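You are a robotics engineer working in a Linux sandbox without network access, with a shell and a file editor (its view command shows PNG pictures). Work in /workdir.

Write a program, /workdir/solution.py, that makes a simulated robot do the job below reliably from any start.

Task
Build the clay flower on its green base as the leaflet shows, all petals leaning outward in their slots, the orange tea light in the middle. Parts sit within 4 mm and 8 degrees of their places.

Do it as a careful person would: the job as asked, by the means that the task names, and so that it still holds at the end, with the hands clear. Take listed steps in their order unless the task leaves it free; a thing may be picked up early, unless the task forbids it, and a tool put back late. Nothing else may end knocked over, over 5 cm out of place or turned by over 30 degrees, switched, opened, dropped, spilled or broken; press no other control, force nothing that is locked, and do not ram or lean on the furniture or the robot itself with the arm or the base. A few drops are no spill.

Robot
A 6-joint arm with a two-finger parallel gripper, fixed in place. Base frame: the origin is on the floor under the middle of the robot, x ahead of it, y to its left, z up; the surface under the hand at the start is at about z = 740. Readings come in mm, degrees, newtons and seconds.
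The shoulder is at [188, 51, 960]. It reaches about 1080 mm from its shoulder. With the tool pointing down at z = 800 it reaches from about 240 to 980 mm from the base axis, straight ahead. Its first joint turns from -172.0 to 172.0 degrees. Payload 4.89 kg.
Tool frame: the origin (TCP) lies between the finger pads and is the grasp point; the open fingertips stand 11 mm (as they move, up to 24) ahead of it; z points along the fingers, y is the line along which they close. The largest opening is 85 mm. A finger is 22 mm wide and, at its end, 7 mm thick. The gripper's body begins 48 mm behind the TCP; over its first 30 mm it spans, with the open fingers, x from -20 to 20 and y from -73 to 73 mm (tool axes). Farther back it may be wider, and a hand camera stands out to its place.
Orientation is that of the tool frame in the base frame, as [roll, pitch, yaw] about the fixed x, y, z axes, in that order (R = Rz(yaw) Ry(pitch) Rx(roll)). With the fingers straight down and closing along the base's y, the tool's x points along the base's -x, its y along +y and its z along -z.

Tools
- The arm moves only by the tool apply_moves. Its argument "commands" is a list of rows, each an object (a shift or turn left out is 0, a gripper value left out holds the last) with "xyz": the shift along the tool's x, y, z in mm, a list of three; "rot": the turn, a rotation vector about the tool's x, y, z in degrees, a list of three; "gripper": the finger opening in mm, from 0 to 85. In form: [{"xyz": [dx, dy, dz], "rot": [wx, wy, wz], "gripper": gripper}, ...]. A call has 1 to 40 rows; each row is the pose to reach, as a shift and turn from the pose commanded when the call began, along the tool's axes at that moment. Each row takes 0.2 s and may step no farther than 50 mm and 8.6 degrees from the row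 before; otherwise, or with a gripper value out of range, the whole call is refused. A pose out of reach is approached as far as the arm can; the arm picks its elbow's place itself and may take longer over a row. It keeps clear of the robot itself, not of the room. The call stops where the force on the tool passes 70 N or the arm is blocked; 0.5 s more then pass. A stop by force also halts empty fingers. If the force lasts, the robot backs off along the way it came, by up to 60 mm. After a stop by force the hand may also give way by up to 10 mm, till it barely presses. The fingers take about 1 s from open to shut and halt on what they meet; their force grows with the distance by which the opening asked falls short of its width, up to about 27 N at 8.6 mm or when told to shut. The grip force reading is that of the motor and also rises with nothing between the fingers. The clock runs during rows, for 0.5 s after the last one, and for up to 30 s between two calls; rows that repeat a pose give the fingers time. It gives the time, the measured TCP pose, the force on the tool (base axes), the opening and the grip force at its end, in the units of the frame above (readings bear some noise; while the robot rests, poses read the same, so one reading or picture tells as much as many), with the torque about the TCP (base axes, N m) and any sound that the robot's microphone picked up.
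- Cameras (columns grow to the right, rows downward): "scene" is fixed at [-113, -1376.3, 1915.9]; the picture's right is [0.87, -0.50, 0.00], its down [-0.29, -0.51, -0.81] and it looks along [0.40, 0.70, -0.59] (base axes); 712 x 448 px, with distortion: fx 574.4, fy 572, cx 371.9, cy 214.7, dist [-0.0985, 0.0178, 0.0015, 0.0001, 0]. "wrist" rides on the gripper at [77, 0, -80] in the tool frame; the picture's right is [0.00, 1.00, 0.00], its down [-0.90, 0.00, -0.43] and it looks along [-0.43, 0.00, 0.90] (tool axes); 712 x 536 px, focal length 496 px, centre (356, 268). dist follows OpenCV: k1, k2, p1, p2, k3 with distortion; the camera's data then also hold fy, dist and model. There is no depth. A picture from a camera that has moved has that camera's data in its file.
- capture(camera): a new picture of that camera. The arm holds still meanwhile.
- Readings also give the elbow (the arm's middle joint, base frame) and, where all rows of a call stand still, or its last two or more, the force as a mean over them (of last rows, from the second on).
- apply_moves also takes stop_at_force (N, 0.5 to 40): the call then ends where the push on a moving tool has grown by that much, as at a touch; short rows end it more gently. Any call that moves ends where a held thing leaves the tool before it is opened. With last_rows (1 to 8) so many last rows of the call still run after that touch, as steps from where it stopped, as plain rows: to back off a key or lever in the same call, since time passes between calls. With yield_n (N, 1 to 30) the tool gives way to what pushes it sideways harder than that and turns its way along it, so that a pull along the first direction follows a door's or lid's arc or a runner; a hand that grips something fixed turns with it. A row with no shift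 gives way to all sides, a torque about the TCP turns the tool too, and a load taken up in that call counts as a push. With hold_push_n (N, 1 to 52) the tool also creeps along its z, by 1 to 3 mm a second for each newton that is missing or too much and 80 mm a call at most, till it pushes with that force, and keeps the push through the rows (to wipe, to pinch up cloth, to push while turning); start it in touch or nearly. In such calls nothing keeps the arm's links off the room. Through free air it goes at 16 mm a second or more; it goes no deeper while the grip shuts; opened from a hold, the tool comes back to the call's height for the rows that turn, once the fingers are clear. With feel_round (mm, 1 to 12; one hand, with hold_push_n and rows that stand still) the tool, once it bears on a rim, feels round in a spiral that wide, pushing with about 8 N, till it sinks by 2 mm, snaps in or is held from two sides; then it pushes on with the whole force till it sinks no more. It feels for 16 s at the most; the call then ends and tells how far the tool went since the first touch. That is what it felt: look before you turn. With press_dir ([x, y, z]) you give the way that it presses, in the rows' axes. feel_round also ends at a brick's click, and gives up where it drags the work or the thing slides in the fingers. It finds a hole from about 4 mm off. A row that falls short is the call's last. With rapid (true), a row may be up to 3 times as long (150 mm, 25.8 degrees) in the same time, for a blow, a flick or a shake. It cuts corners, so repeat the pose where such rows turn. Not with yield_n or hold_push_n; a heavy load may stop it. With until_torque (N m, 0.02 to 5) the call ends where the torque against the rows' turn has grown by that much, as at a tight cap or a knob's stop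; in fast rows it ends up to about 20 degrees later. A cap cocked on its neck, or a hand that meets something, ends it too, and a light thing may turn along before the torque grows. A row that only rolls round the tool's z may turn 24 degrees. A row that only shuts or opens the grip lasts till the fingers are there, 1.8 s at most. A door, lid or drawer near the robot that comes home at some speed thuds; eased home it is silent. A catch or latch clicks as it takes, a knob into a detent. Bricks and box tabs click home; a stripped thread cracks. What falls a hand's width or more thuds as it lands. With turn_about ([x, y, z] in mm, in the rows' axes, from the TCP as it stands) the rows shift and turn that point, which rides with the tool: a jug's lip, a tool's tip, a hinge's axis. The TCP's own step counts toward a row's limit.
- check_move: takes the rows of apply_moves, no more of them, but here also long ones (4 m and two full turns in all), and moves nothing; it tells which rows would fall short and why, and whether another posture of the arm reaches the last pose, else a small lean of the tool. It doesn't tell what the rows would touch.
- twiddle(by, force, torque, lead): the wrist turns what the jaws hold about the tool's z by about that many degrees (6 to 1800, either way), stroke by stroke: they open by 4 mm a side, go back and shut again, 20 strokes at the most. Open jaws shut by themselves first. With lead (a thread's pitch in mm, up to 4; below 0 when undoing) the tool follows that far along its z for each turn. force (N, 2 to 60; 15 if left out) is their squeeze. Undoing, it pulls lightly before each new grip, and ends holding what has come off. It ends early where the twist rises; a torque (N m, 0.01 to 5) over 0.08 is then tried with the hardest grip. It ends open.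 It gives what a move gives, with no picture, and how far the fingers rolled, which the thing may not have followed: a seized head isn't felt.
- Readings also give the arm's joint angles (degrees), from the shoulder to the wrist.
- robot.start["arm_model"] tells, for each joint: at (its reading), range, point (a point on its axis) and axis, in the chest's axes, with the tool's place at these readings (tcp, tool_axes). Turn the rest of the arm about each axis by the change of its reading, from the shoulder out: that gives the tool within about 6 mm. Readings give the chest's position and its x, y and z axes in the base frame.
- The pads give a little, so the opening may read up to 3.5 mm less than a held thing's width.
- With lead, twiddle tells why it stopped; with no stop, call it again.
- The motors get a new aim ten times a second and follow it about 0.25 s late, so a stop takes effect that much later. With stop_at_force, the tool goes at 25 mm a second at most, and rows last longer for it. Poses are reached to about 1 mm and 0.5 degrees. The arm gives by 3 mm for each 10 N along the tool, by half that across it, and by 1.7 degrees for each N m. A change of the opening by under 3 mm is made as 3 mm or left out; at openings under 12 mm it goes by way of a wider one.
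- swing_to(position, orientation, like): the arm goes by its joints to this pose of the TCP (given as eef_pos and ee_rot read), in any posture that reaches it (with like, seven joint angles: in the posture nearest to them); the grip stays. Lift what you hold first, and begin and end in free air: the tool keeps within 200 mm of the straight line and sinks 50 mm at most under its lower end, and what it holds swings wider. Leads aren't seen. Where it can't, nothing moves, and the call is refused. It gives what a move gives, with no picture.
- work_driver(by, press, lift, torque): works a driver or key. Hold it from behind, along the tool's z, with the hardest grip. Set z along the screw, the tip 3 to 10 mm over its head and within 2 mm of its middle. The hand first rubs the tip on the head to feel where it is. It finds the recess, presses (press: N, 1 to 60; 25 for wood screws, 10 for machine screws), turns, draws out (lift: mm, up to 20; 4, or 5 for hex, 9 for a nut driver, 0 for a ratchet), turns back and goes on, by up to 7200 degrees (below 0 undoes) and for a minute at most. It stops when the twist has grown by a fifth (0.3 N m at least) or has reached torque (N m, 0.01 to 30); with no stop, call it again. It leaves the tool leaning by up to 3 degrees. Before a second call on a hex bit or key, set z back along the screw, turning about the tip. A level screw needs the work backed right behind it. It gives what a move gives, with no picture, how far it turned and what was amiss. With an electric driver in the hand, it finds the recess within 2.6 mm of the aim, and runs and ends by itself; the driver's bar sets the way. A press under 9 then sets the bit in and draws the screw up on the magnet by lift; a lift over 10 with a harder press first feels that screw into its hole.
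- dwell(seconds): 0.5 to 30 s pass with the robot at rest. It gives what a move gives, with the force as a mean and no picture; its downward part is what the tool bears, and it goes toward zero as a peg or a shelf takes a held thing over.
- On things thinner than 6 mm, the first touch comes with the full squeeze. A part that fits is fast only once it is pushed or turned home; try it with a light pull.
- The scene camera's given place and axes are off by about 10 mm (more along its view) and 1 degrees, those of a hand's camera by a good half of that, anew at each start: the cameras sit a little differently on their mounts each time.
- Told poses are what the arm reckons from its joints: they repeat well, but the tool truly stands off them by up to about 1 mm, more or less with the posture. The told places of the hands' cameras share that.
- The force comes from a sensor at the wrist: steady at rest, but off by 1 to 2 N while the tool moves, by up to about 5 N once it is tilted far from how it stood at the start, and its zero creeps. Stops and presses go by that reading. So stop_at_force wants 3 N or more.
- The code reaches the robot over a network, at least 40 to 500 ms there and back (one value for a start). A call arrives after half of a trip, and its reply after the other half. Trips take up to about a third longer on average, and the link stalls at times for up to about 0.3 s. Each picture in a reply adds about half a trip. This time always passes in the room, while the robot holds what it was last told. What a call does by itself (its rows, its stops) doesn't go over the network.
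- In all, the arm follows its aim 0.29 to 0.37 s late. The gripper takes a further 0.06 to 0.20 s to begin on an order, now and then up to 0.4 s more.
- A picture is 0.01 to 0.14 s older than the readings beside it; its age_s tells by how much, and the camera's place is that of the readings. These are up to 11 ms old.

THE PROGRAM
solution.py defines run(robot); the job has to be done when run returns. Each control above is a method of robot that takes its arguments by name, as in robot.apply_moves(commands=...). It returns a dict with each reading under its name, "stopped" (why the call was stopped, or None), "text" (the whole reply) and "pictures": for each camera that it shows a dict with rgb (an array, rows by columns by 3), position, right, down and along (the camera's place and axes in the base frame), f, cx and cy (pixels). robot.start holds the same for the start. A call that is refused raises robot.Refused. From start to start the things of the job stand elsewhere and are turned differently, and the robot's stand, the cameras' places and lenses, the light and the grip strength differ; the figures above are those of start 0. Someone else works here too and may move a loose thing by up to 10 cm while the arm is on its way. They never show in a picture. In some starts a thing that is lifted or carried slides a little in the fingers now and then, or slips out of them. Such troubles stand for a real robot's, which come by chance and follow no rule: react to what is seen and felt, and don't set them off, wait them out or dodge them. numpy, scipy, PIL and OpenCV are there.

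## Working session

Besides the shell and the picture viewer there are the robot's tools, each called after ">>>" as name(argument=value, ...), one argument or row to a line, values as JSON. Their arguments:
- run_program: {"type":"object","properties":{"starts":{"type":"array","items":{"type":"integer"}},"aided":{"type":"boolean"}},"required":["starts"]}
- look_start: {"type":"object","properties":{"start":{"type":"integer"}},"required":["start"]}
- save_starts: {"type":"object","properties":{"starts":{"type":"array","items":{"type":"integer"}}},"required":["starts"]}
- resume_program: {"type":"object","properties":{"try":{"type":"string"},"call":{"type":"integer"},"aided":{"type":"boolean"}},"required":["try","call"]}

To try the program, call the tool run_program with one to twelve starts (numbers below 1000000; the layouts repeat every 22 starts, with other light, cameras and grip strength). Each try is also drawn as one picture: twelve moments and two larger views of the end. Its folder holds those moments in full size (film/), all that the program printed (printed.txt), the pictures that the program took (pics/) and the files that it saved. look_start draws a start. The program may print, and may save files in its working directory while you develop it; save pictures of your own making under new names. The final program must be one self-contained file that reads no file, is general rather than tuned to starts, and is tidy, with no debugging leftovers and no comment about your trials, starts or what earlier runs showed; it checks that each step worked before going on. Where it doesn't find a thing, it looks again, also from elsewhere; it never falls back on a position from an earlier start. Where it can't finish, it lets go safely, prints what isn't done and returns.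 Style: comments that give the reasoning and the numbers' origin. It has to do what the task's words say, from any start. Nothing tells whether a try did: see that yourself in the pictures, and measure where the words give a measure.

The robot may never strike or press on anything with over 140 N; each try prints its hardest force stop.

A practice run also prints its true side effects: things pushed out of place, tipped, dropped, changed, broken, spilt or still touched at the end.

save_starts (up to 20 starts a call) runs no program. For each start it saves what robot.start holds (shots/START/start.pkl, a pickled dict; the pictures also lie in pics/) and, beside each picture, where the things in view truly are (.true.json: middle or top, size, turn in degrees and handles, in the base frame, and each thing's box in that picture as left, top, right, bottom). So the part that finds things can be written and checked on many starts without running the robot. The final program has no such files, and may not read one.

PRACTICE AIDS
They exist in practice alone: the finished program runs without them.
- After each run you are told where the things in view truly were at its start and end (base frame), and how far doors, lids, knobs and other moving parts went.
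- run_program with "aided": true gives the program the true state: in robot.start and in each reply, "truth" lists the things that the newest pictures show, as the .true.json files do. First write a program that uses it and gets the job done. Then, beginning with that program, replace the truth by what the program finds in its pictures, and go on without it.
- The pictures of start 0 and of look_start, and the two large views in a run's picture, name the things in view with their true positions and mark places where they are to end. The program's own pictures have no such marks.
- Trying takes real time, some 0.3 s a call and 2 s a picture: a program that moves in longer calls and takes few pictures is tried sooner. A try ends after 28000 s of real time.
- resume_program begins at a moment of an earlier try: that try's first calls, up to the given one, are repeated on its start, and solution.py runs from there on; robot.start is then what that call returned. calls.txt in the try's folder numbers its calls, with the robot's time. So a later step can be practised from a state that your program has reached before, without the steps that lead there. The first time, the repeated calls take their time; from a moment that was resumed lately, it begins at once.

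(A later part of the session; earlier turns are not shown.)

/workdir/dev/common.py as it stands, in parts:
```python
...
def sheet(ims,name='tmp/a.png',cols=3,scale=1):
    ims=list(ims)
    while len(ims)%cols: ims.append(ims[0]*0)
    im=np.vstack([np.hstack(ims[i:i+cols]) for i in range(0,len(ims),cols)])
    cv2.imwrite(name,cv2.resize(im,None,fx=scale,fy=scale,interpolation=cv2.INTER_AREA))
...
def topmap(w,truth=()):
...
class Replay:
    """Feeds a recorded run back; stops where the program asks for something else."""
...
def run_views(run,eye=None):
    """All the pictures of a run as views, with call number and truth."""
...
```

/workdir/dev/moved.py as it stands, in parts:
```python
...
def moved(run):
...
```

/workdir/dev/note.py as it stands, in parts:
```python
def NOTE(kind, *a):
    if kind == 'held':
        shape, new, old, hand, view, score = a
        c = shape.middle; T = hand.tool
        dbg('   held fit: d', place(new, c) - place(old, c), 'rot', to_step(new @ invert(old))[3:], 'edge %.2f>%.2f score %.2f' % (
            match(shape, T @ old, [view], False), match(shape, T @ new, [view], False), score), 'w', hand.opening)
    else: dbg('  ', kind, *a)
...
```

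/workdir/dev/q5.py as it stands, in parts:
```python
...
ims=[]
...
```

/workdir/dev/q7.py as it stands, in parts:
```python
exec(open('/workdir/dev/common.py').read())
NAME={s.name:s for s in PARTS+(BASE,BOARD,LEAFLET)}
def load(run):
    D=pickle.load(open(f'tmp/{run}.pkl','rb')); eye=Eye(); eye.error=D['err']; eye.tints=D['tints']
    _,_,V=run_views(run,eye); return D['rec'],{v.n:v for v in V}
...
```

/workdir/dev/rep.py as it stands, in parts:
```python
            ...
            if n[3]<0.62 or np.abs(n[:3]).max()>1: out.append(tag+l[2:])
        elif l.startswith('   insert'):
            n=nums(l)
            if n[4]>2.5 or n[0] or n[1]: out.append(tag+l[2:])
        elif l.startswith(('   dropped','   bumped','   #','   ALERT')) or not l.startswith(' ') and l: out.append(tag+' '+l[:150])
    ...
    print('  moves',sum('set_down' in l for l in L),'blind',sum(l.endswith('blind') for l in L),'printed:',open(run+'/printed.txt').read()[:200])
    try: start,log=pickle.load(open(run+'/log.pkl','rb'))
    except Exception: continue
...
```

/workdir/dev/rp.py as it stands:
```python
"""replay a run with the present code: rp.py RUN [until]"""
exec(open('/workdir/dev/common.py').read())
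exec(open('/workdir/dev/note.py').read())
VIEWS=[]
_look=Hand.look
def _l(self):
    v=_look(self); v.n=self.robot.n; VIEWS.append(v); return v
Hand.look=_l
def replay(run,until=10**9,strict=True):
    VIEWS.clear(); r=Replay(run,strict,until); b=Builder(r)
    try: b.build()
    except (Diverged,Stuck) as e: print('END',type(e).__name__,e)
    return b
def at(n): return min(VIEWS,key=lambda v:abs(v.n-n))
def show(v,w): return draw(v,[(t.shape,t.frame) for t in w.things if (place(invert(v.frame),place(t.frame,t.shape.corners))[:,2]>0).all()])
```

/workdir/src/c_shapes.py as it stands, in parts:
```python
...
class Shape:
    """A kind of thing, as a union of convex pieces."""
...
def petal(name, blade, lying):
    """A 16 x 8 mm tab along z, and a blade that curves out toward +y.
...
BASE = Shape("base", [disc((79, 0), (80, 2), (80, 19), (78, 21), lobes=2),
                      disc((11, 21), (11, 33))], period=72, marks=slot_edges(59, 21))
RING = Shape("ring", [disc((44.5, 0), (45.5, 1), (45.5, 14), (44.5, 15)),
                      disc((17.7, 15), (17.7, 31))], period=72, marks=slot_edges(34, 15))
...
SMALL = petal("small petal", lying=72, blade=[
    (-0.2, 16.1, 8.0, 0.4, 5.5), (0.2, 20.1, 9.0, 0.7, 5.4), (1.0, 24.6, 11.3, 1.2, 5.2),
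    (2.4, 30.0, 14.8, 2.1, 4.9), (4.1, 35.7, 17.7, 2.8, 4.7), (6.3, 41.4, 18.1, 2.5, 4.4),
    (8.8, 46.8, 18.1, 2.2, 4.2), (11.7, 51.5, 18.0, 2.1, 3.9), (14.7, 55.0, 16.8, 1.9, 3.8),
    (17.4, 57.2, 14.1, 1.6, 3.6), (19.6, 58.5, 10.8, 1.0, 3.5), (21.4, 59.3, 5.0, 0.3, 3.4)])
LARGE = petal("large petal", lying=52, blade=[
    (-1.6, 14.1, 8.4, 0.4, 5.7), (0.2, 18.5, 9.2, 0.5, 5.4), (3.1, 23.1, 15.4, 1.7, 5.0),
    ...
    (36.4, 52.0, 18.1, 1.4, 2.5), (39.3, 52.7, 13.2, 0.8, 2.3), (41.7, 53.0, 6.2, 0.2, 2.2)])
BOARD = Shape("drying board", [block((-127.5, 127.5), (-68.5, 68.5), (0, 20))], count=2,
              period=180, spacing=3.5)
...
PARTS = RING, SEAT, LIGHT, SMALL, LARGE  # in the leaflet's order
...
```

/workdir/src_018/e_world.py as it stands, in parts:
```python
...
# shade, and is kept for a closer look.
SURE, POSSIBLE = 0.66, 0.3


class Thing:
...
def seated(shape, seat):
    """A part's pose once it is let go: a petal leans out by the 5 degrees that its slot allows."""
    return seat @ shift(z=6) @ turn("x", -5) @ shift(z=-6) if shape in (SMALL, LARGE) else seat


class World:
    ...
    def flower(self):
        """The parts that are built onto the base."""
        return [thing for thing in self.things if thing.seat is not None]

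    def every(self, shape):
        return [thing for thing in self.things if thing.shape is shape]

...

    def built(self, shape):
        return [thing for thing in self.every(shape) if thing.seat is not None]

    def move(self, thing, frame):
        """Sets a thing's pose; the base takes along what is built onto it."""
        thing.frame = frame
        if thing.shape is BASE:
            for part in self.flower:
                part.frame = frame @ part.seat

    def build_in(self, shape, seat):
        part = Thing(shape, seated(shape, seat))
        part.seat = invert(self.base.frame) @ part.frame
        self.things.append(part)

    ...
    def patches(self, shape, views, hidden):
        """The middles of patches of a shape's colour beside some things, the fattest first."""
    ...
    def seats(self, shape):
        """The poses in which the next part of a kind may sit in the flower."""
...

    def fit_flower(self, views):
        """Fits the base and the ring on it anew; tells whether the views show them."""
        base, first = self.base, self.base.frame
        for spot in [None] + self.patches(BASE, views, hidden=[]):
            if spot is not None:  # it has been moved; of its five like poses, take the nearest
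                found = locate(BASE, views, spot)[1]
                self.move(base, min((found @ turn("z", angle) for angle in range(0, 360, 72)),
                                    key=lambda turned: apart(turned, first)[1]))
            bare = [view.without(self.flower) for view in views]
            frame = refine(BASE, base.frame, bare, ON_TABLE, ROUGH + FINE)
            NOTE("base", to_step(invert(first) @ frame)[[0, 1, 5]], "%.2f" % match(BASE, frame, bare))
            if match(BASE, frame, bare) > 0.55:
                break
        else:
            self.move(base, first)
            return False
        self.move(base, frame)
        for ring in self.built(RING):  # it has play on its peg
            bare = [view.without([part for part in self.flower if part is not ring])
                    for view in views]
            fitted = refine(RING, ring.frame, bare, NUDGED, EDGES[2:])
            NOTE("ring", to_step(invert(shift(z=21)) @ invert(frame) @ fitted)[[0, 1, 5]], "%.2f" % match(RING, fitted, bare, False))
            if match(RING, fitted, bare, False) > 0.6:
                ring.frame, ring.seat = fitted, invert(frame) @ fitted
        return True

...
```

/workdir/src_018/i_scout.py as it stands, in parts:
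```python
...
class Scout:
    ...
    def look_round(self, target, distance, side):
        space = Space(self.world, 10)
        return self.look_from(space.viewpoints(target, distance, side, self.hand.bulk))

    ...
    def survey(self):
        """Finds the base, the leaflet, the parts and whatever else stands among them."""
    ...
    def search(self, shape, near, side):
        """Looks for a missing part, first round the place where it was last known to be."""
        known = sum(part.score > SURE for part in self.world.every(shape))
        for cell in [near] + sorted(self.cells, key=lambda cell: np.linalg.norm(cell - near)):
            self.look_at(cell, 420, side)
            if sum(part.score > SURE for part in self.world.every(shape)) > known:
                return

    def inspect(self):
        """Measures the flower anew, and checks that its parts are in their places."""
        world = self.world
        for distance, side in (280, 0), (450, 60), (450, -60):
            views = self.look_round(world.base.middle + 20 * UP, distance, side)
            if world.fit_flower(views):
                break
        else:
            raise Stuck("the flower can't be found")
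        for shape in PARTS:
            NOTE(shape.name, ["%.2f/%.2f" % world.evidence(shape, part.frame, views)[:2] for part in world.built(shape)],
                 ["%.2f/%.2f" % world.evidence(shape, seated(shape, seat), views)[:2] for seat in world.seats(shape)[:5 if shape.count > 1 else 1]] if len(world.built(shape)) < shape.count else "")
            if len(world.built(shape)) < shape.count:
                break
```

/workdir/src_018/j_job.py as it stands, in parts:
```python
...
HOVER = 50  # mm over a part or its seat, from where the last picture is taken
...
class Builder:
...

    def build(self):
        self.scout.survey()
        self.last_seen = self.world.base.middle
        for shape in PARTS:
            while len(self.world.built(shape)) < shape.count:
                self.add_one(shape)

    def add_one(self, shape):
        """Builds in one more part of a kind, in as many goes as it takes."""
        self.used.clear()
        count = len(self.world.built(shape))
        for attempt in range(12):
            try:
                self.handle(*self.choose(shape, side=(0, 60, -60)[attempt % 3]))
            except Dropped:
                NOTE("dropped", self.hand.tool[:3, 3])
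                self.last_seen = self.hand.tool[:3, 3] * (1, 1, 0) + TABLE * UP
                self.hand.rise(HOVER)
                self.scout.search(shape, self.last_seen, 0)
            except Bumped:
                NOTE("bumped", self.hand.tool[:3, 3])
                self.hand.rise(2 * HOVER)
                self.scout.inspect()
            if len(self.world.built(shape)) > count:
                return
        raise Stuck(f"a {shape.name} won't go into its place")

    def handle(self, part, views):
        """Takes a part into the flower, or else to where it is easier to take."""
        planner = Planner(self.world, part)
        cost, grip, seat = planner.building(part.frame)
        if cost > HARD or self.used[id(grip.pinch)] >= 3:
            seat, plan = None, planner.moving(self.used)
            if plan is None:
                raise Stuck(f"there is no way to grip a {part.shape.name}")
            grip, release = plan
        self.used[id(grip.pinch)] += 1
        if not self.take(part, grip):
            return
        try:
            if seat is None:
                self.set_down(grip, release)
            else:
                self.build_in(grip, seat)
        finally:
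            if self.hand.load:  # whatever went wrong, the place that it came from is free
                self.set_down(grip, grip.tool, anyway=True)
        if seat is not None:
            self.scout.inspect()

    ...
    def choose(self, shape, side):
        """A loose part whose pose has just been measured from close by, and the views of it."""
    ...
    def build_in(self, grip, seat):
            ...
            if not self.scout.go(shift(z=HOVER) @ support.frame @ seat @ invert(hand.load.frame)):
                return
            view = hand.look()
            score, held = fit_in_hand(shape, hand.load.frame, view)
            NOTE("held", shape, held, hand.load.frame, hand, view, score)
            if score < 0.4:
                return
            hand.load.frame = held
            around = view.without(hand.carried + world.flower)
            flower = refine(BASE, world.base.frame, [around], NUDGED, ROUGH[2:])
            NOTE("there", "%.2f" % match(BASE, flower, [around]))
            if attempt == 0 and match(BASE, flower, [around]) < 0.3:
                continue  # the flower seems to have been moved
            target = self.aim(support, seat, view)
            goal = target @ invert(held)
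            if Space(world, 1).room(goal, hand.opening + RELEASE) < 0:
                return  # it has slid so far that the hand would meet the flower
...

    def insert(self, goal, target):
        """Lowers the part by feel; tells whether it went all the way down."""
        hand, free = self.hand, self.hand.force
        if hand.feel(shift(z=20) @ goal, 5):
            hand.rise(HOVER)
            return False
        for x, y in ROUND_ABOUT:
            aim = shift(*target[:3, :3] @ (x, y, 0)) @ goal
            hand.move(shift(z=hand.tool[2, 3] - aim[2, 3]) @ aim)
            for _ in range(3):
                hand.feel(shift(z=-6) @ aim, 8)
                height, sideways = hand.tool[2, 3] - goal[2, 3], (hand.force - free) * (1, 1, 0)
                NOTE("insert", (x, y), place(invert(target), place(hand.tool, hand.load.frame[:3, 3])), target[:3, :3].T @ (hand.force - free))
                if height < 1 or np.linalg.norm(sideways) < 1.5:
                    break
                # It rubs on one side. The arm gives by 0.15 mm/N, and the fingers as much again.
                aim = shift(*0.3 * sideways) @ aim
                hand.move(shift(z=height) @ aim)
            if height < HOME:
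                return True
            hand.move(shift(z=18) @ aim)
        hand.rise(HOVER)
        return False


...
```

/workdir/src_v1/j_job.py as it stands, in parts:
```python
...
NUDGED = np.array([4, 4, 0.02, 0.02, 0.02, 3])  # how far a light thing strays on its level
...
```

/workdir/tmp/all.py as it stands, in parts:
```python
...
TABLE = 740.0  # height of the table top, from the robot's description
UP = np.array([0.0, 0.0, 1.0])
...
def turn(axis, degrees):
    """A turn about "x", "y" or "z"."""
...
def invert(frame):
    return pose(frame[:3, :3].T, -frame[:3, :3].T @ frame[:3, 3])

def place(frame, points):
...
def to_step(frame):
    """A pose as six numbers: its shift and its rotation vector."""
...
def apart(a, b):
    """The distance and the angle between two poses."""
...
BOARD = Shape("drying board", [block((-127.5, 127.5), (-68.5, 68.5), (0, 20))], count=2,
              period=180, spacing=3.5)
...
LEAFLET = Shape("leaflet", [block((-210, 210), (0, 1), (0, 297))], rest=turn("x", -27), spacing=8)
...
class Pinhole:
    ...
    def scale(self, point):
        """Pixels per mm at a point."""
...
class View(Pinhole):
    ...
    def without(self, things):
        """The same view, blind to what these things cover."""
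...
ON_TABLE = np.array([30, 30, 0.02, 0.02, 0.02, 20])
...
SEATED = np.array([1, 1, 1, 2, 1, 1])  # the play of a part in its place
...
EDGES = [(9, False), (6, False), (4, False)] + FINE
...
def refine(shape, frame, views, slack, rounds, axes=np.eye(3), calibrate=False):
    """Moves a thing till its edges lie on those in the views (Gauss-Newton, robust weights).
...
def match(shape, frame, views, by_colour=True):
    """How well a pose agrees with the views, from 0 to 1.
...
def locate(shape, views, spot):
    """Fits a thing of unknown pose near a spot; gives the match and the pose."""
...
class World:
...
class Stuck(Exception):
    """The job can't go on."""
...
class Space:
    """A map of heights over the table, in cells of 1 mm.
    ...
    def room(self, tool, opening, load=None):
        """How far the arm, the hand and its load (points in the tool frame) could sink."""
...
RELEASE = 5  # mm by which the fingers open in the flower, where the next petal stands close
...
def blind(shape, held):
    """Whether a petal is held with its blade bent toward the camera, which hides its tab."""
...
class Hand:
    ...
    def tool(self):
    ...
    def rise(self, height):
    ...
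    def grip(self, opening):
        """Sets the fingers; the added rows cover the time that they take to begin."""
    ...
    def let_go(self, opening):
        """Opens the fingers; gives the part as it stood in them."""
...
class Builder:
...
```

```bash
cd /workdir && python3 - <<'E'
import re, numpy as np
def sub(path,old,new,count=1):
    s=open(path).read()
    assert s.count(old)>=1,(path,old)
    open(path,'w').write(s.replace(old,new) if count==0 else s.replace(old,new,count))
s=open('src/c_shapes.py').read()
a=s.index('LARGE = petal('); b=s.index('BOARD = Shape')
rows=np.array(eval(s[a:b].split('blade=')[1].strip()[:-1])); rows[:,:2]+=0.7,-1.3
txt=['('+', '.join('%.1f'%x for x in r)+')' for r in rows]
s=s[:a]+'LARGE = petal("large petal", lying=51.5, blade=[\n'+',\n'.join('    '+', '.join(txt[i:i+3]) for i in range(0,12,3))+'])\n'+s[b:]
open('src/c_shapes.py','w').write(s)

s=open('src/e_world.py').read()
s=s[:s.index('    def fit_flower')]+'''    def whole(self):
        """The base and all that is built on it, as one shape in the base's frame."""
        pieces = [place(part.seat, piece) for part in self.flower for piece in part.shape.pieces]
        return Shape("flower", BASE.pieces + pieces, period=72,
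                     marks=None if self.built(SMALL) else BASE.marks)

    def flower_guesses(self, whole, views):
        """Where the flower was, and then where green patches say that it may be now."""
        old = self.base.frame
        yield old
        for spot in self.patches(BASE, views, [])[:4]:
            found = locate(BASE, views, spot)[1]
            # Of the turns that look alike, the least is the likeliest.
            yield max((found @ turn("z", angle) for angle in range(0, 360, 4)), key=lambda turned:
                      match(whole, turned, views, False) - apart(turned, old)[1] / 4000)

    def fit_flower(self, views):
        """Fits the flower and the ring in it anew; tells whether the views show them."""
        whole = self.whole()
        for guess in self.flower_guesses(whole, views):
            frame = refine(whole, guess, views, ON_TABLE, EDGES)
            NOTE("base", to_step(invert(self.base.frame) @ frame)[[0, 1, 5]], "%.2f" % match(whole, frame, views, False))
            if match(whole, frame, views, False) > 0.55:  # 0.3 by chance, 0.7 and more if right
                break
        else:
            return False
        for ring in self.built(RING):  # it has play on its peg, and shows till petals hide it
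            bare = [view.without(self.unlike(ring, frame)) for view in views]
            fitted = refine(RING, frame @ ring.seat, bare, NUDGED, EDGES[2:])
            NOTE("ring", to_step(invert(frame) @ fitted)[[0, 1, 5]], "%.2f" % match(RING, fitted, bare, False))
            if len(self.built(SMALL)) < SMALL.count and match(RING, fitted, bare, False) > 0.7:
                ring.seat = invert(frame) @ fitted
        # A fit errs by up to 1 mm, so the surer first measure stands while they agree.
        self.move(self.base, frame if max(apart(frame, self.base.frame)) > 1.2 else self.base.frame)
        return True

    def unlike(self, part, base):
        return [Thing(other.shape, base @ other.seat) for other in self.flower if other is not part]

    def evidence(self, shape, frame, views):
        """How well the views bear out a part within 4 mm and 8 degrees of a pose in the flower."""
        middle = place(frame, shape.middle)
        others = [other for other in self.flower if apart(other.frame, frame)[0] > 5]
        views = [view.without([other for other in others
                               if view.scale(other.middle) > view.scale(middle)])
                 for view in views]
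        fitted = refine(shape, frame, views, SEATED, EDGES[1:], frame[:3, :3])
        off = np.linalg.norm(place(fitted, shape.middle) - middle), apart(fitted, frame)[1]
        self.debug = off
        return match(shape, fitted, views, shape is not SMALL) * (off[0] < 4 and off[1] < 8)
'''
s=s.replace('''            bare = [view.without(self.unlike(ring, frame)) for view in views]
''','''            others = [Thing(part.shape, frame @ part.seat) for part in self.flower if part is not ring]
            bare = [view.without(others) for view in views]
''').replace('''    def unlike(self, part, base):
        return [Thing(other.shape, base @ other.seat) for other in self.flower if other is not part]

''','')
s=s.replace('''    def built(self, shape):
        return [thing for thing in self.every(shape) if thing.seat is not None]
''','''    def built(self, shape):
        return [thing for thing in self.every(shape) if thing.seat is not None]

    def lacking(self):
        """The kinds of which the flower still lacks a part, in the leaflet's order."""
        return [shape for shape in PARTS if len(self.built(shape)) < shape.count]
''')
open('src/e_world.py','w').write(s)

s=open('src/i_scout.py').read()
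s=s[:s.index('    def inspect')]+'''    def inspect(self):
        """Measures the flower anew; a part that no views show in its place is loose again."""
        world = self.world
        # The ring is hidden under the other parts, and can't leave its peg without them.
        doubted = [part for part in world.flower if part.shape is not RING] or world.flower
        found = None
        for distance, side in (280, 0), (420, 60), (280, -60):
            views = self.look_round(world.base.middle + 20 * UP, distance, side)
            if world.fit_flower(views):
                found = views
                NOTE("parts", *["%s %.2f/%.1f/%.0f" % (part.shape.name[:2], world.evidence(part.shape, part.frame, views), *world.debug) for part in doubted])
                doubted = [part for part in doubted
                           if world.evidence(part.shape, part.frame, views) < IN_PLACE]
                if not doubted:
                    return views
                NOTE("ALERT doubt", len(doubted))
        if found is None:
            raise Stuck("the flower can't be found")
        for part in doubted:
            part.seat, part.score = None, POSSIBLE
        return found
'''
open('src/i_scout.py','w').write(s)
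sub('src/e_world.py','''SURE, POSSIBLE = 0.66, 0.3
''','''SURE, POSSIBLE = 0.66, 0.3
IN_PLACE = 0.6  # in the flower, a part matches with 0.75 or more, and an empty place with 0.5
''')

s=open('src/j_job.py').read()
a=s.index('    def build(self)'); b=s.index('    def handle(self')
s=s[:a]+'''    def build(self):
        """Each go brings in a part, moves one, or learns where one is; few parts take three."""
        self.scout.survey()
        self.last_seen = self.world.base.middle
        goes = collections.Counter()
        while self.world.lacking():
            shape, stage = self.world.lacking()[0], len(self.world.flower)
            goes[stage] += 1
            if goes[stage] == 1:
                self.used.clear()
            elif goes[stage] > 14:
                raise Stuck(f"a {shape.name} won't go into its place")
            try:
                self.handle(*self.choose(shape, side=(-60, 0, 60)[goes[stage] % 3]))
            except Dropped:
                NOTE("dropped", self.hand.tool[:3, 3])
                self.recover(shape)
            except Bumped:
                NOTE("bumped", self.hand.tool[:3, 3])
                self.hand.rise(2 * HOVER)
                self.scout.inspect()

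    def recover(self, shape):
        """Looks for a part that has slipped out; over the flower it may have fallen into place."""
        world = self.world
        self.last_seen = self.hand.tool[:3, 3] * (1, 1, 0) + TABLE * UP
        self.hand.rise(HOVER)
        if np.linalg.norm(self.last_seen - world.base.middle) < 160:
            views = self.scout.inspect()
            for seat in world.seats(shape):
                if world.evidence(shape, seated(shape, seat), views) > 0.72:
                    world.build_in(shape, seat)
                    return
        self.scout.search(shape, self.last_seen, 0)

'''+s[b:]
a=s.index('            around = view.without'); b=s.index('    def insert(self')
s=s[:a]+'''            whole, view = world.whole(), view.without(hand.carried)
            base = refine(whole, world.base.frame, [view], NUDGED, EDGES[1:])
            NOTE("there", "%.2f" % match(whole, base, [view], False), to_step(invert(world.base.frame) @ base)[[0, 1, 5]], "blind" * int(blind(shape, held)))
            if match(whole, base, [view], False) < 0.4 and attempt == 0:
                continue  # the flower seems to have been moved
            target = support.frame @ seat
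            if match(whole, base, [view], False) > 0.6 and not blind(shape, held):
                target = base @ invert(world.base.frame) @ target  # the arm errs by up to 1 mm
            goal = target @ invert(held)
            if Space(world, 1).room(goal, hand.opening + RELEASE) < -2.5:
                return  # it has slid so far that the hand would meet the flower
            if self.insert(goal, target):
                hand.let_go(max(grip.width, hand.opening) + RELEASE)
                world.build_in(shape, support.frame @ seat)
                hand.rise(HOVER + 10)
                return

'''+s[b:]
open('src/j_job.py','w').write(s)
s=open('dev/rep.py').read()
s=s.replace("        elif l.startswith('   insert'):","""        elif l.startswith('   parts'):
            n=np.array(nums(l)).reshape(-1,3)
            if n[:,0].min()<0.7 or n[:,1].max()>2.5 or n[:,2].max()>5: out.append(tag+' parts worst %.2f %.1f %.0f'%(n[:,0].min(),n[:,1].max(),n[:,2].max()))
        elif l.startswith('   insert'):""").replace("n[4]>2.5","n[4]>2.8")
s=s[:s.index("    try: start,log")]+"""    import moved
    try: print('  moved',moved.moved(run))
    except Exception as e: print(e)
"""
open('dev/rep.py','w').write(s)
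E
sed -n '/^LARGE/,+4p' src/c_shapes.py; sh dev/mk.sh
```

```text
LARGE = petal("large petal", lying=51.5, blade=[
    (-0.9, 12.8, 8.4, 0.4, 5.7), (0.9, 17.2, 9.2, 0.5, 5.4), (3.8, 21.8, 15.4, 1.7, 5.0),
    (8.0, 26.9, 22.9, 4.1, 4.6), (13.0, 32.1, 26.2, 5.1, 4.2), (18.2, 37.1, 26.1, 4.5, 3.7),
    (23.5, 42.0, 26.2, 3.9, 3.3), (28.7, 46.1, 25.5, 3.2, 3.0), (33.3, 49.0, 22.4, 2.2, 2.7),
    (37.1, 50.7, 18.1, 1.4, 2.5), (40.0, 51.4, 13.2, 0.8, 2.3), (42.4, 51.7, 6.2, 0.2, 2.2)])
```

>>> run_program(
  starts=[7,13,16,19],
  aided=true,
)

```text
start 7: the program ran to its end; ended at 269 s after 133 calls; force stops 0; side effects: none; picture: runs/019_start7/film.png
truly, at the start (base frame, mm): clay flower base middle [477.0, 545.0, 756.0], turned -57.0 degrees; clay petal ring middle [343.0, 436.0, 755.0], turned 23.0 degrees; clay candle seat middle [594.0, 262.0, 751.0], turned 69.0 degrees; orange tea light middle [281.0, 548.0, 747.0], turned 140.0 degrees; large clay petal middle [391.0, 920.0, 743.0], turned 106.0 degrees; large clay petal middle [559.0, 650.0, 743.0], turned 99.0 degrees; large clay petal middle [266.0, 747.0, 754.0], turned -13.0 degrees; large clay petal middle [423.0, 782.0, 754.0], turned 129.0 degrees; large clay petal middle [118.0, 652.0, 743.0], turned 175.0 degrees; small clay petal middle [673.0, 574.0, 751.0], turned -127.0 degrees; small clay petal middle [659.0, 359.0, 744.0], turned 34.0 degrees; small clay petal middle [604.0, 420.0, 744.0], turned -147.0 degrees; small clay petal middle [942.0, 436.0, 744.0], turned -84.0 degrees; small clay petal middle [894.0, 312.0, 744.0], turned -110.0 degrees
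truly, at the end (base frame, mm): clay flower base middle [477.0, 545.0, 756.0], turned -57.0 degrees; clay petal ring middle [476.0, 544.0, 776.0], turned 15.0 degrees; clay candle seat middle [476.0, 544.0, 793.0], turned 84.0 degrees; orange tea light middle [477.0, 545.0, 805.0], turned 129.0 degrees; large clay petal middle [391.0, 920.0, 743.0], turned 106.0 degrees; large clay petal middle [559.0, 650.0, 743.0], turned 99.0 degrees; large clay petal middle [266.0, 747.0, 754.0], turned -13.0 degrees; large clay petal middle [423.0, 782.0, 754.0], turned 129.0 degrees; large clay petal middle [118.0, 652.0, 743.0], turned 175.0 degrees; small clay petal middle [673.0, 574.0, 751.0], turned -127.0 degrees; small clay petal middle [659.0, 359.0, 744.0], turned 34.0 degrees; small clay petal middle [604.0, 420.0, 744.0], turned -147.0 degrees; small clay petal middle [942.0, 436.0, 744.0], turned -84.0 degrees; small petal drying board middle [715.0, 436.0, 750.0], turned -45.0 degrees; flower leaflet middle [684.0, 802.0, 873.0], turned -39.0 degrees; pinch pot middle [1001.0, 534.0, 763.0], turned -45.0 degrees
Not done: there is no way to grip a small petal

start 13: the program ran to its end; ended at 68 s after 45 calls; force stops 0; side effects: none; picture: runs/019_start13/film.png
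truly, at the start (base frame, mm): clay flower base middle [484.0, 625.0, 756.0], turned 133.0 degrees; clay petal ring middle [161.0, 501.0, 755.0], turned 131.0 degrees; clay candle seat middle [661.0, 219.0, 751.0], turned -162.0 degrees; orange tea light middle [432.0, 391.0, 747.0], turned -152.0 degrees; large clay petal middle [365.0, 929.0, 743.0], turned -67.0 degrees; large clay petal middle [383.0, 494.0, 743.0], turned 111.0 degrees; large clay petal middle [375.0, 710.0, 754.0], turned 64.0 degrees; large clay petal middle [73.0, 719.0, 743.0], turned 61.0 degrees; large clay petal middle [87.0, 879.0, 743.0], turned -55.0 degrees; small clay petal middle [800.0, 461.0, 744.0], turned -139.0 degrees; small clay petal middle [301.0, 434.0, 744.0], turned 71.0 degrees; small clay petal middle [360.0, 316.0, 744.0], turned -110.0 degrees; small clay petal middle [619.0, 289.0, 750.0], turned 17.0 degrees; small clay petal middle [458.0, 292.0, 744.0], turned 124.0 degrees; small petal drying board middle [647.0, 425.0, 750.0], turned -48.0 degrees
truly, at the end (base frame, mm): clay flower base middle [484.0, 625.0, 756.0], turned 133.0 degrees; clay petal ring middle [161.0, 501.0, 755.0], turned 131.0 degrees; clay candle seat middle [661.0, 219.0, 751.0], turned -162.0 degrees; orange tea light middle [432.0, 391.0, 747.0], turned -152.0 degrees; large clay petal middle [383.0, 494.0, 743.0], turned 111.0 degrees; large clay petal middle [375.0, 710.0, 754.0], turned 64.0 degrees; large clay petal middle [73.0, 719.0, 743.0], turned 61.0 degrees; large clay petal middle [87.0, 879.0, 743.0], turned -55.0 degrees; small clay petal middle [800.0, 461.0, 744.0], turned -139.0 degrees; small clay petal middle [301.0, 434.0, 744.0], turned 71.0 degrees; small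 clay petal middle [360.0, 316.0, 744.0], turned -110.0 degrees; small clay petal middle [619.0, 289.0, 750.0], turned 17.0 degrees; small clay petal middle [458.0, 292.0, 744.0], turned 124.0 degrees; flower leaflet middle [655.0, 788.0, 873.0], turned -43.0 degrees; large petal drying board middle [314.0, 822.0, 750.0], turned -47.0 degrees; small petal drying board middle [647.0, 425.0, 750.0], turned -48.0 degrees
Not done: there is no free way for the hand

start 16: the program ran to its end; ended at 1354 s after 705 calls; force stops 0; side effects: none; picture: runs/019_start16/film.png
truly, at the start (base frame, mm): clay flower base middle [343.0, 578.0, 756.0], turned 43.0 degrees; clay petal ring middle [465.0, 734.0, 755.0], turned -137.0 degrees; clay candle seat middle [549.0, 279.0, 751.0], turned 108.0 degrees; orange tea light middle [168.0, 516.0, 747.0], turned 148.0 degrees; large clay petal middle [117.0, 829.0, 743.0], turned 69.0 degrees; large clay petal middle [210.0, 689.0, 743.0], turned 45.0 degrees; large clay petal middle [409.0, 792.0, 744.0], turned -142.0 degrees; large clay petal middle [6.0, 769.0, 743.0], turned 141.0 degrees; large clay petal middle [124.0, 663.0, 743.0], turned -69.0 degrees; small clay petal middle [767.0, 532.0, 744.0], turned -31.0 degrees; small clay petal middle [542.0, 565.0, 744.0], turned -72.0 degrees; small clay petal middle [465.0, 356.0, 744.0], turned -39.0 degrees; small clay petal middle [433.0, 467.0, 744.0], turned -5.0 degrees; small clay petal middle [751.0, 356.0, 756.0], turned 30.0 degrees
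truly, at the end (base frame, mm): clay flower base middle [341.0, 575.0, 756.0], turned 44.0 degrees; clay petal ring middle [342.0, 573.0, 776.0], turned -97.0 degrees; clay candle seat middle [342.0, 574.0, 793.0], turned 140.0 degrees; orange tea light middle [342.0, 575.0, 805.0], turned 124.0 degrees; large clay petal middle [201.0, 624.0, 743.0], turned -30.0 degrees; large clay petal middle [409.0, 792.0, 744.0], turned -142.0 degrees; large clay petal middle [6.0, 769.0, 743.0], turned 141.0 degrees; large clay petal middle [114.0, 673.0, 743.0], turned -80.0 degrees; small clay petal middle [375.0, 543.0, 791.0], turned -133.0 degrees; small clay petal middle [323.0, 532.0, 791.0], turned 155.0 degrees; small clay petal middle [333.0, 618.0, 791.0], turned 11.0 degrees; small clay petal middle [297.0, 579.0, 791.0], turned 83.0 degrees; small clay petal middle [381.0, 595.0, 791.0], turned -61.0 degrees; large petal drying board middle [262.0, 817.0, 750.0], turned -45.0 degrees; flower leaflet middle [606.0, 835.0, 873.0], turned -42.0 degrees
Not done: a large petal won't go into its place

start 19: the program ran to its end; ended at 863 s after 420 calls; force stops 0; side effects: none; picture: runs/019_start19/film.png
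truly, at the start (base frame, mm): clay flower base middle [580.0, -148.0, 756.0], turned -101.0 degrees; clay petal ring middle [775.0, -74.0, 755.0], turned 146.0 degrees; clay candle seat middle [412.0, -331.0, 751.0], turned -24.0 degrees; orange tea light middle [661.0, -656.0, 747.0], turned -84.0 degrees; large clay petal middle [1072.0, -150.0, 743.0], turned 113.0 degrees; large clay petal middle [928.0, 52.0, 743.0], turned 172.0 degrees; large clay petal middle [790.0, -234.0, 743.0], turned 129.0 degrees; large clay petal middle [682.0, -293.0, 743.0], turned 87.0 degrees; large clay petal middle [852.0, 35.0, 743.0], turned 4.0 degrees; small clay petal middle [348.0, -459.0, 744.0], turned -28.0 degrees; small clay petal middle [700.0, -412.0, 744.0], turned -114.0 degrees; small clay petal middle [434.0, -556.0, 749.0], turned 2.0 degrees; small clay petal middle [708.0, -558.0, 744.0], turned -17.0 degrees; small clay petal middle [478.0, -484.0, 753.0], turned -98.0 degrees; small petal drying board middle [577.0, -503.0, 750.0], turned -135.0 degrees
truly, at the end (base frame, mm): clay flower base middle [580.0, -149.0, 756.0], turned -102.0 degrees; clay petal ring middle [578.0, -148.0, 776.0], turned 111.0 degrees; clay candle seat middle [578.0, -148.0, 793.0], turned 1.0 degrees; orange tea light middle [578.0, -148.0, 805.0], turned -54.0 degrees; large clay petal middle [1072.0, -150.0, 743.0], turned 113.0 degrees; large clay petal middle [587.0, -228.0, 772.0], turned -174.0 degrees; large clay petal middle [619.0, -79.0, 772.0], turned -30.0 degrees; large clay petal middle [505.0, -182.0, 772.0], turned 114.0 degrees; large clay petal middle [657.0, -165.0, 772.0], turned -102.0 degrees; small clay petal middle [607.0, -183.0, 791.0],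 turned -141.0 degrees; small clay petal middle [576.0, -103.0, 791.0], turned 3.0 degrees; small clay petal middle [535.0, -136.0, 791.0], turned 75.0 degrees; small clay petal middle [554.0, -186.0, 791.0], turned 147.0 degrees; small clay petal middle [620.0, -132.0, 791.0], turned -69.0 degrees; large petal drying board middle [959.0, -121.0, 750.0], turned -135.0 degrees; flower leaflet middle [947.0, -468.0, 873.0], turned -130.0 degrees
Not done: there is no way to grip a large petal
```

```bash
cd /workdir && python3 dev/rep.py 019 | cut -c1-150; tail -3 runs/019_start7/dbg.txt | cut -c1-200; cat runs/019_start13/dbg.txt;  tail -3 runs/019_start19/dbg.txt
```

```text
== 019_start13 

  moves 0 blind 0 printed: Not done: there is no free way for the hand

  moved []
== 019_start16 #51 t91 survey ([1, 1, 1, 1, 5, 5, 2, 1], 'calib', [-5.9, -2.4, -4.7, 0.3, 
  #161 small petal insert (0, 0) [-0.08  0.26 11.22] [-0.81  0.15  0.3 ]
  #161 small petal insert (0, 2) [-0.81  1.71  0.44] [-0.6  -0.61  0.6 ]
  #161 small petal base [0.16 0.6  1.18] 0.78
  #188 small petal base [0.13 0.46 2.31] 0.79
  #267 t510 search ('small petal', array([420.51, 871.29, 761.13]))
  #293 small petal held fit: d [ 1.04  0.2  -3.01] rot [-0.58  0.96  1.63] edge 0.52>0.73 score 0.73 w 35.6
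  #293 small petal insert (0, 0) [ 0.13 -1.12 10.39] [-0.63 -0.09 -3.  ]
  #293 small petal insert (0, 2) [0.15 1.25 9.3 ] [-0.19 -0.98 -4.8 ]
  #293 small petal insert (0, -2) [-0.56 -2.13 15.41] [0.32 0.49 1.2 ]
  #293 small petal insert (1.7, 0) [ 0.69  0.84 10.74] [-2.14  1.62 -2.6 ]
  #293 small petal insert (1.7, 0) [0.9  0.46 7.82] [-2.5   0.55 -3.5 ]
  #293 small petal insert (1.7, 0) [0.32 0.35 0.19] [-0.18  0.14 -0.1 ]
  #293 small petal base [-0.58 -0.63  1.6 ] 0.73
  #334 large petal    #342 F [-0.3, -0.6, -2.5] stopped in row 5: the held thing left the tool; the commanded pose is now the measured one | 
  #334 large petal    dropped [145.7 672.4 920.2]
  #347 t663 search ('large petal', array([145.7, 672.4, 740. ]))
  #353 large petal insert (0, 0) [ 0.06 -0.01 13.37] [-0.11 -0.49  0.1 ]
  #353 large petal insert (0, 2) [ 0.28  2.4  12.77] [ 0.53 -0.2   0.6 ]
  #353 large petal insert (0, -2) [ 0.16 -1.75 12.25] [ 0.08 -0.18  0.3 ]
  #353 large petal insert (1.7, 0) [ 1.7   0.99 11.22] [0.01 0.22 0.8 ]
  #353 large petal insert (-1.7, 0) [-1.63  0.34 10.92] [-0.02 -0.67  0.1 ]
  #353 large petal insert (0, 4) [-0.52  3.93  9.92] [ 0.2  -0.68 -0.2 ]
  #353 large petal insert (0, -4) [-0.25 -3.06 10.74] [-0.08  2.82  0.9 ]
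  #353 large petal insert (0, -4) [-0.26 -3.83 11.  ] [-0.7   0.56  1.2 ]
  #353 large petal held fit: d [ 1.81  0.07 -0.79] rot [-0.09  9.76  0.09] edge 0.48>0.82 score 0.78 w 52.0
  #399 t747 build_in HOLDING
  #405 t764 set_down ([210.0, 689.0, 747.0], {'anyway': True})
  #418 large petal insert (0, 0) [-0.27  0.25 13.12] [ 0.03 -0.31  1.1 ]
  #418 large petal insert (0, 2) [ 0.35  2.4  12.43] [-0.31 -0.03 -0.1 ]
  #418 large petal insert (0, -2) [-0.63 -1.46 11.23] [-0.55 -0.47  0.1 ]
  #418 large petal insert (1.7, 0) [ 1.84  0.46 10.02] [-0.24 -0.44  0.6 ]
  #418 large petal insert (-1.7, 0) [-2.16  0.74  8.93] [ 0.16  2.05 -0.9 ]
  #418 large petal insert (-1.7, 0) [-1.11  1.7   7.47] [-0.48  3.19 -1.1 ]
  #418 large petal insert (-1.7, 0) [-1.68  1.41  6.8 ] [-0.26  2.96  1.5 ]
  #418 large petal insert (0, 4) [0.26 4.68 5.96] [ 0.08 -0.41 -0.2 ]
  #418 large petal insert (0, -4) [-0.17 -3.45 18.53] [-0.45 -0.21 -0.  ]
  #418 large petal base [ 0.39 -2.81  0.55] 0.77
  #418 large petal parts worst 0.54 1.1 1
  #418 large petal    ALERT doubt 1
  #418 large petal parts worst 0.27 0.2 0
  #418 large petal    ALERT doubt 1
  #418 large petal base [-0.12 -0.45 -1.19] 0.84
  #418 large petal held fit: d [ 5.65  0.04 -6.01] rot [ 0.83 24.71 -1.63] edge 0.32>0.71 score 0.61 w 51.6
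  #478 t883 build_in HOLDING
  #484 t900 set_down ([116.0, 674.0, 758.0], {'anyway': True})
  moves 15 blind 0 printed: Not done: a large petal won't go into its place

  moved [(454, 'clay flower base', [341.0, 575.0, 756.0], (4, 0))]
== 019_start19 #52 t96 survey ([1, 1, 1, 1, 5, 5, 2, 1], 'calib', [-5.8, 0.2, 3.0, -0.2, 0
  #232 small petal base [-0.07 -0.01 -1.4 ] 0.79
  #303 large petal insert (0, 0) [-2.06  0.26  9.94] [-2.6   1.44  0.5 ]
  #303 large petal insert (0, 0) [-0.1   0.44  8.4 ] [-0.17  0.27 -0.4 ]
  #303 large petal insert (0, 2) [-0.13  2.99 -1.69] [-0.75  0.13  0.6 ]
  #303 large petal base [ 0.38 -1.44 -0.5 ] 0.82
  #388 large petal held fit: d [ 0.3  -0.09 -1.93] rot [ 1.66  1.45 -1.22] edge 0.55>0.70 score 0.69 w 51.5
  #388 large petal insert (0, 0) [-0.01  0.31  8.16] [ 0.5  -0.11 -3.4 ]
  #388 large petal insert (0, 2) [-0.13  0.85  0.06] [0.34 0.29 0.4 ]
  moves 2 blind 0 printed: Not done: there is no way to grip a large petal

  moved []
== 019_start7 #47 t82 survey ([1, 1, 1, 1, 4, 5, 2, 1], 'calib', [1.4, -0.7, 14.9, -0.3, 

  moves 0 blind 0 printed: Not done: there is no way to grip a small petal

  moved []
   parts ca 0.84/1.2/1 te 0.92/1.6/0
#127 t255 inspect 
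#133 t268 choose ('small petal', [603.0, 420.0, 744.0], 'tilt', '72', 'score 0.73')
   parts ca 0.85/1.3/1 te 0.87/1.0/0 sm 0.79/2.1/1 sm 0.80/1.3/1 sm 0.84/1.6/1 sm 0.82/1.4/1 sm 0.90/1.4/0 la 0.87/0.4/0 la 0.84/0.6/1 la 0.84/0.7/1 la 0.87/0.7/0
#414 t852 inspect 
#420 t863 choose ('large petal', [1072.0, -151.0, 743.0], 'tilt', '51', 'score 0.74')
```

```bash
cd /workdir && sed -n '/^#347/,/^#405/p' runs/019_start16/dbg.txt | cut -c1-140 | grep -v insert; grep "^   \(base\|ring\|there\)" runs/019_start16/dbg.txt | head -34 | tr '\n' ';' | tr -s ' '; cat > dev/pics.py <<'E'
"""pics.py RUN n1 n2 ... : sheet of the pictures nearest after these call numbers"""
exec(open('/workdir/dev/common.py').read())
_,log,V=run_views(sys.argv[1]); ims=[]
for n in map(int,sys.argv[2:]):
    v=min([v for v in V if v.n>=n] or V[-1:],key=lambda v:v.n); im=v.rgb[:,:,::-1].copy(); cv2.putText(im,str(v.n),(5,25),0,.8,(255,255,255),2); ims.append(im)
sheet(ims,cols=2 if len(ims)<5 else 3,scale=.9 if len(ims)<5 else .62)
E
python3 dev/pics.py 019_start16 155 290 357 362
```

```text
#347 t663 search ('large petal', array([145.7, 672.4, 740. ]))
#353 t673 choose ('large petal', [210.0, 689.0, 743.0], 'tilt', '52', 'score 0.81')
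   before [0.01 0.21 0.27] 0.88
#360 t688 take True toll 0.0 cost 0.65 lean 40 cam 0.6 width 51.7/52.0 open 72
   held fit: d [-0.8  -0.11  0.14] rot [-0.22  0.53 -0.32] edge 0.85>0.88 score 0.87 w 52.0
   there 0.75 [ 0.13 -0.46  0.4 ] 
   base [ 0.32 -0.32  0.47] 0.77
   ring [  0.77  -0.68 107.78] 0.78
   parts ca 0.78/0.4/0 te 0.83/0.6/0 sm 0.93/0.8/0 sm 0.94/0.3/0 sm 0.90/0.7/0 sm 0.86/0.3/0 sm 0.87/1.6/1
#396 t742 inspect 
   held fit: d [ 1.81  0.07 -0.79] rot [-0.09  9.76  0.09] edge 0.48>0.82 score 0.78 w 52.0
   there 0.78 [ 0.32 -0.9   0.37] 
#399 t747 build_in HOLDING
#405 t764 set_down ([210.0, 689.0, 747.0], {'anyway': True})
 there 0.96 [-0.36 0.18 -0.01] ; base [0.11 0.52 0.02] 0.78; ring [ -0.05 0.41 107.83] 0.87; there 0.92 [-0.25 0.14 0.01] ; base [0.02 0.41 0.02] 0.81; ring [ 0.11 0.27 107.92] 0.85; there 0.92 [-0.32 0.24 -0. ] ; base [0.07 0.71 0.03] 0.79; ring [ 0.1 0.2 107.86] 0.84; there 0.78 [ 0.15 -0.35 -0.01] ; base [ 0.1 0.29 -0.03] 0.84; ring [ 0.26 0.27 107.89] 0.85; there 0.87 [-0.35 -0.75 -0.68] ; base [0.16 0.6 1.18] 0.78; ring [ 0.41 -0.16 108.81] 0.83; there 0.74 [-0.21 -0.07 2.39] ; base [0.13 0.46 2.31] 0.79; ring [ 0.35 -0.17 108.28] 0.83; there 0.77 [-0.84 -0.14 0.33] ; base [-0.19 -0.13 0.56] 0.78; ring [ 0.79 -0.02 107.76] 0.81; there 0.74 [-0.49 -0.09 0.72] ; base [-0.58 -0.63 1.6 ] 0.73; ring [ 0.98 -0.33 107.71] 0.80; there 0.75 [ 0.13 -0.46 0.4 ] ; base [ 0.32 -0.32 0.47] 0.77; ring [ 0.77 -0.68 107.78] 0.78; there 0.78 [ 0.32 -0.9 0.37] ; base [ 0.43 -0.64 0.3 ] 0.77; ring [ 0.57 -0.51 107.77] 0.84; there 0.77 [ 0.01 -1.09 0.36] ; base [ 0.39 -2.81 0.55] 0.77; ring [ 0.14 -1.15 107.77] 0.81; base [-0.76 -0.04 -0.67] 0.82;
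```

View /workdir/tmp/a.png

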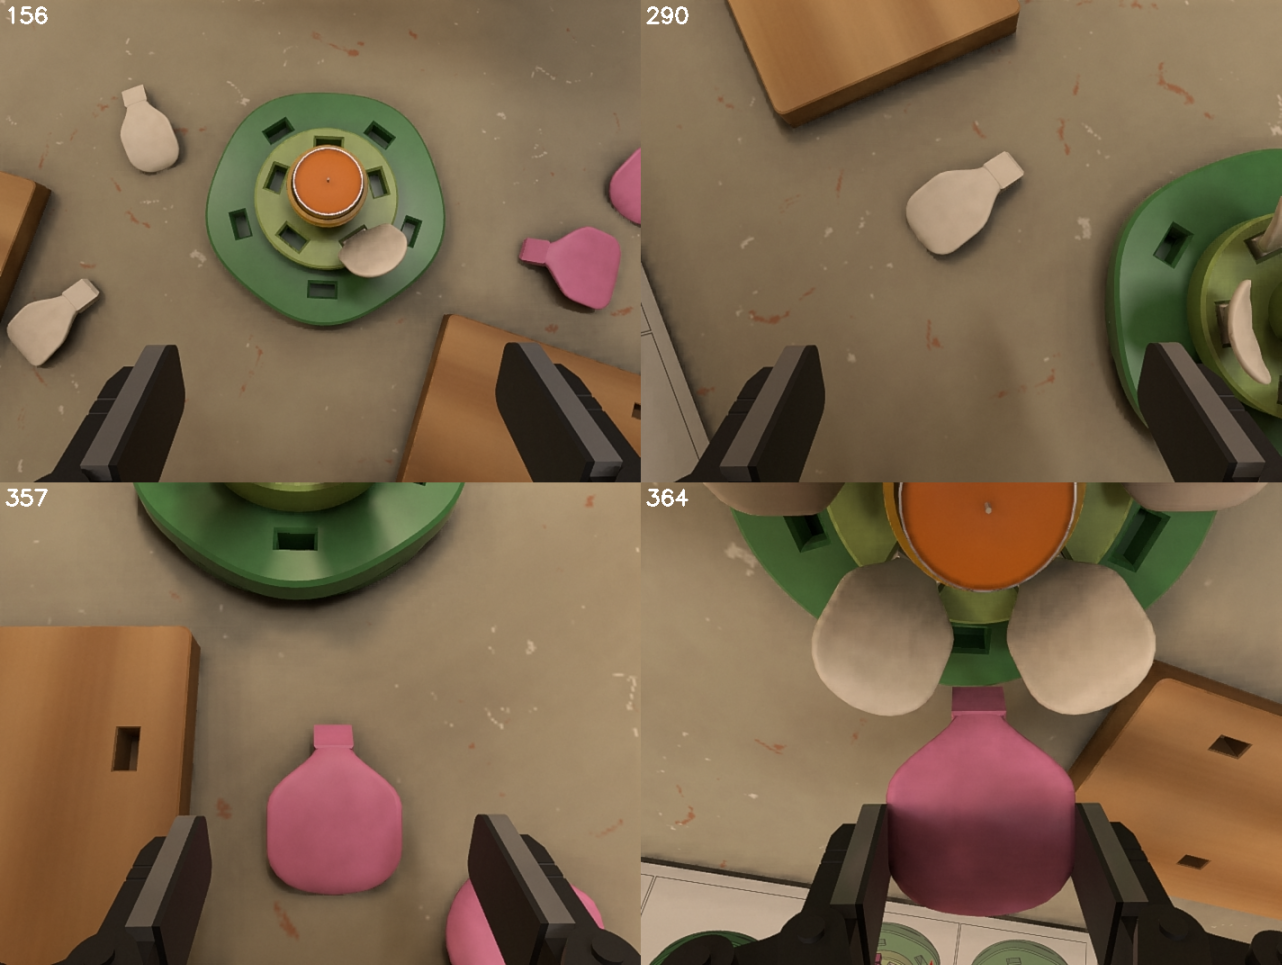

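```bash
cd /workdir && cat > dev/r1.py <<'E'
exec(open('/workdir/dev/rp.py').read())
import io,contextlib,traceback
def quiet(run,until=10**9):
    VIEWS.clear(); r=Replay(run,True,until); b=Builder(r)
    with contextlib.redirect_stdout(io.StringIO()):
        try: b.build()
        except Exception as e: b.tb=traceback.format_exc()
    return b
NAME={s.name:s for s in PARTS+(BASE,BOARD,LEAFLET)}
def save(b,run):
    w=b.world
    pickle.dump(dict(things=[(t.shape.name,t.frame,t.seat,t.score) for t in w.things],clutter=w.clutter,tabletop=w.tabletop,fence=w.fence,tool=b.hand.tool,joints=b.hand.joints,err=b.hand.eye.error,tints=b.hand.eye.tints),open(f'tmp/w_{run}.pkl','wb'))
def restore(run):
    D=pickle.load(open(f'tmp/w_{run}.pkl','rb')); w=World(); w.clutter,w.tabletop,w.fence=D['clutter'],D['tabletop'],D['fence']
    for n,f,seat,sc in D['things']:
        t=Thing(NAME[n],f,sc); t.seat=seat; w.things.append(t)
    return w,D
if __name__=='__main__':
    for run in sys.argv[1:]:
        b=quiet(run); save(b,run); print(run,[l.strip()[:110] for l in b.tb.split('\n') if l.startswith('    ') and '^' not in l and '~' not in l][-5:])
E
(python3 dev/r1.py 019_start13 019_start7 & python3 dev/r1.py 019_start19; wait); cat > dev/r2.py <<'E'
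exec(open('/workdir/dev/r1.py').read().split("if __name__")[0])
ims=[]
for run in sys.argv[1:]:
    w,D=restore(run); ims.append(topmap(w)); print(D['tool'][:3,3],D['joints'],[(c.mean(0).round().tolist(),c[:,2].max()) for c in w.clutter])
sheet(ims,cols=len(ims),scale=.55)
E
python3 dev/r2.py 019_start13 019_start7 019_start19
```

```text
019_start13 ['return self.look_from(space.viewpoints(target, distance, side, self.hand.bulk))', 'self.go(tools.pop())', 'return self.hand.travel(Space.airy(self.world), goal, opening)', 'up, across, down = space.route(self.tool, self.joints, goal, self.bulk)', 'raise Stuck("there is no free way for the hand")']
019_start7 ['try: b.build()', 'self.handle(*self.choose(shape, side=(-60, 0, 60)[goes[stage] % 3]))', 'raise Stuck(f"there is no way to grip a {part.shape.name}")']
019_start19 ['try: b.build()', 'self.handle(*self.choose(shape, side=(-60, 0, 60)[goes[stage] % 3]))', 'raise Stuck(f"there is no way to grip a {part.shape.name}")']
[466.6 631.1 885.1] [ 48.1  41.   72.4 113.9  93.5 -98. ] [([1106.0, 500.0, 792.0], np.float64(855.0)), ([1171.0, 404.0, 815.0], np.float64(895.0)), ([1024.0, 488.0, 822.0], np.float64(895.0)), ([1217.0, 95.0, 801.0], np.float64(895.0)), ([955.0, 540.0, 803.0], np.float64(875.0)), ([957.0, 71.0, 779.0], np.float64(815.0)), ([878.0, 42.0, 782.0], np.float64(825.0))]
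[585.6 406.1 879.9] [ 25.1  27.  101.  139.5  87.4 -12.3] [([1187.0, 506.0, 790.0], np.float64(845.0)), ([1247.0, 412.0, 813.0], np.float64(895.0)), ([1055.0, 510.0, 812.0], np.float64(895.0)), ([952.0, 42.0, 777.0], np.float64(815.0)), ([-155.0, 464.0, 778.0], np.float64(855.0))]
[1027.  -112.4  868.8] [-11.6  68.7  31.6 124.4 101.8  24.1] [([534.0, -1032.0, 828.0], np.float64(895.0)), ([664.0, -842.0, 808.0], np.float64(895.0)), ([164.0, -852.0, 831.0], np.float64(895.0)), ([-188.0, -1218.0, 805.0], np.float64(895.0)), ([184.0, -743.0, 805.0], np.float64(895.0))]
```

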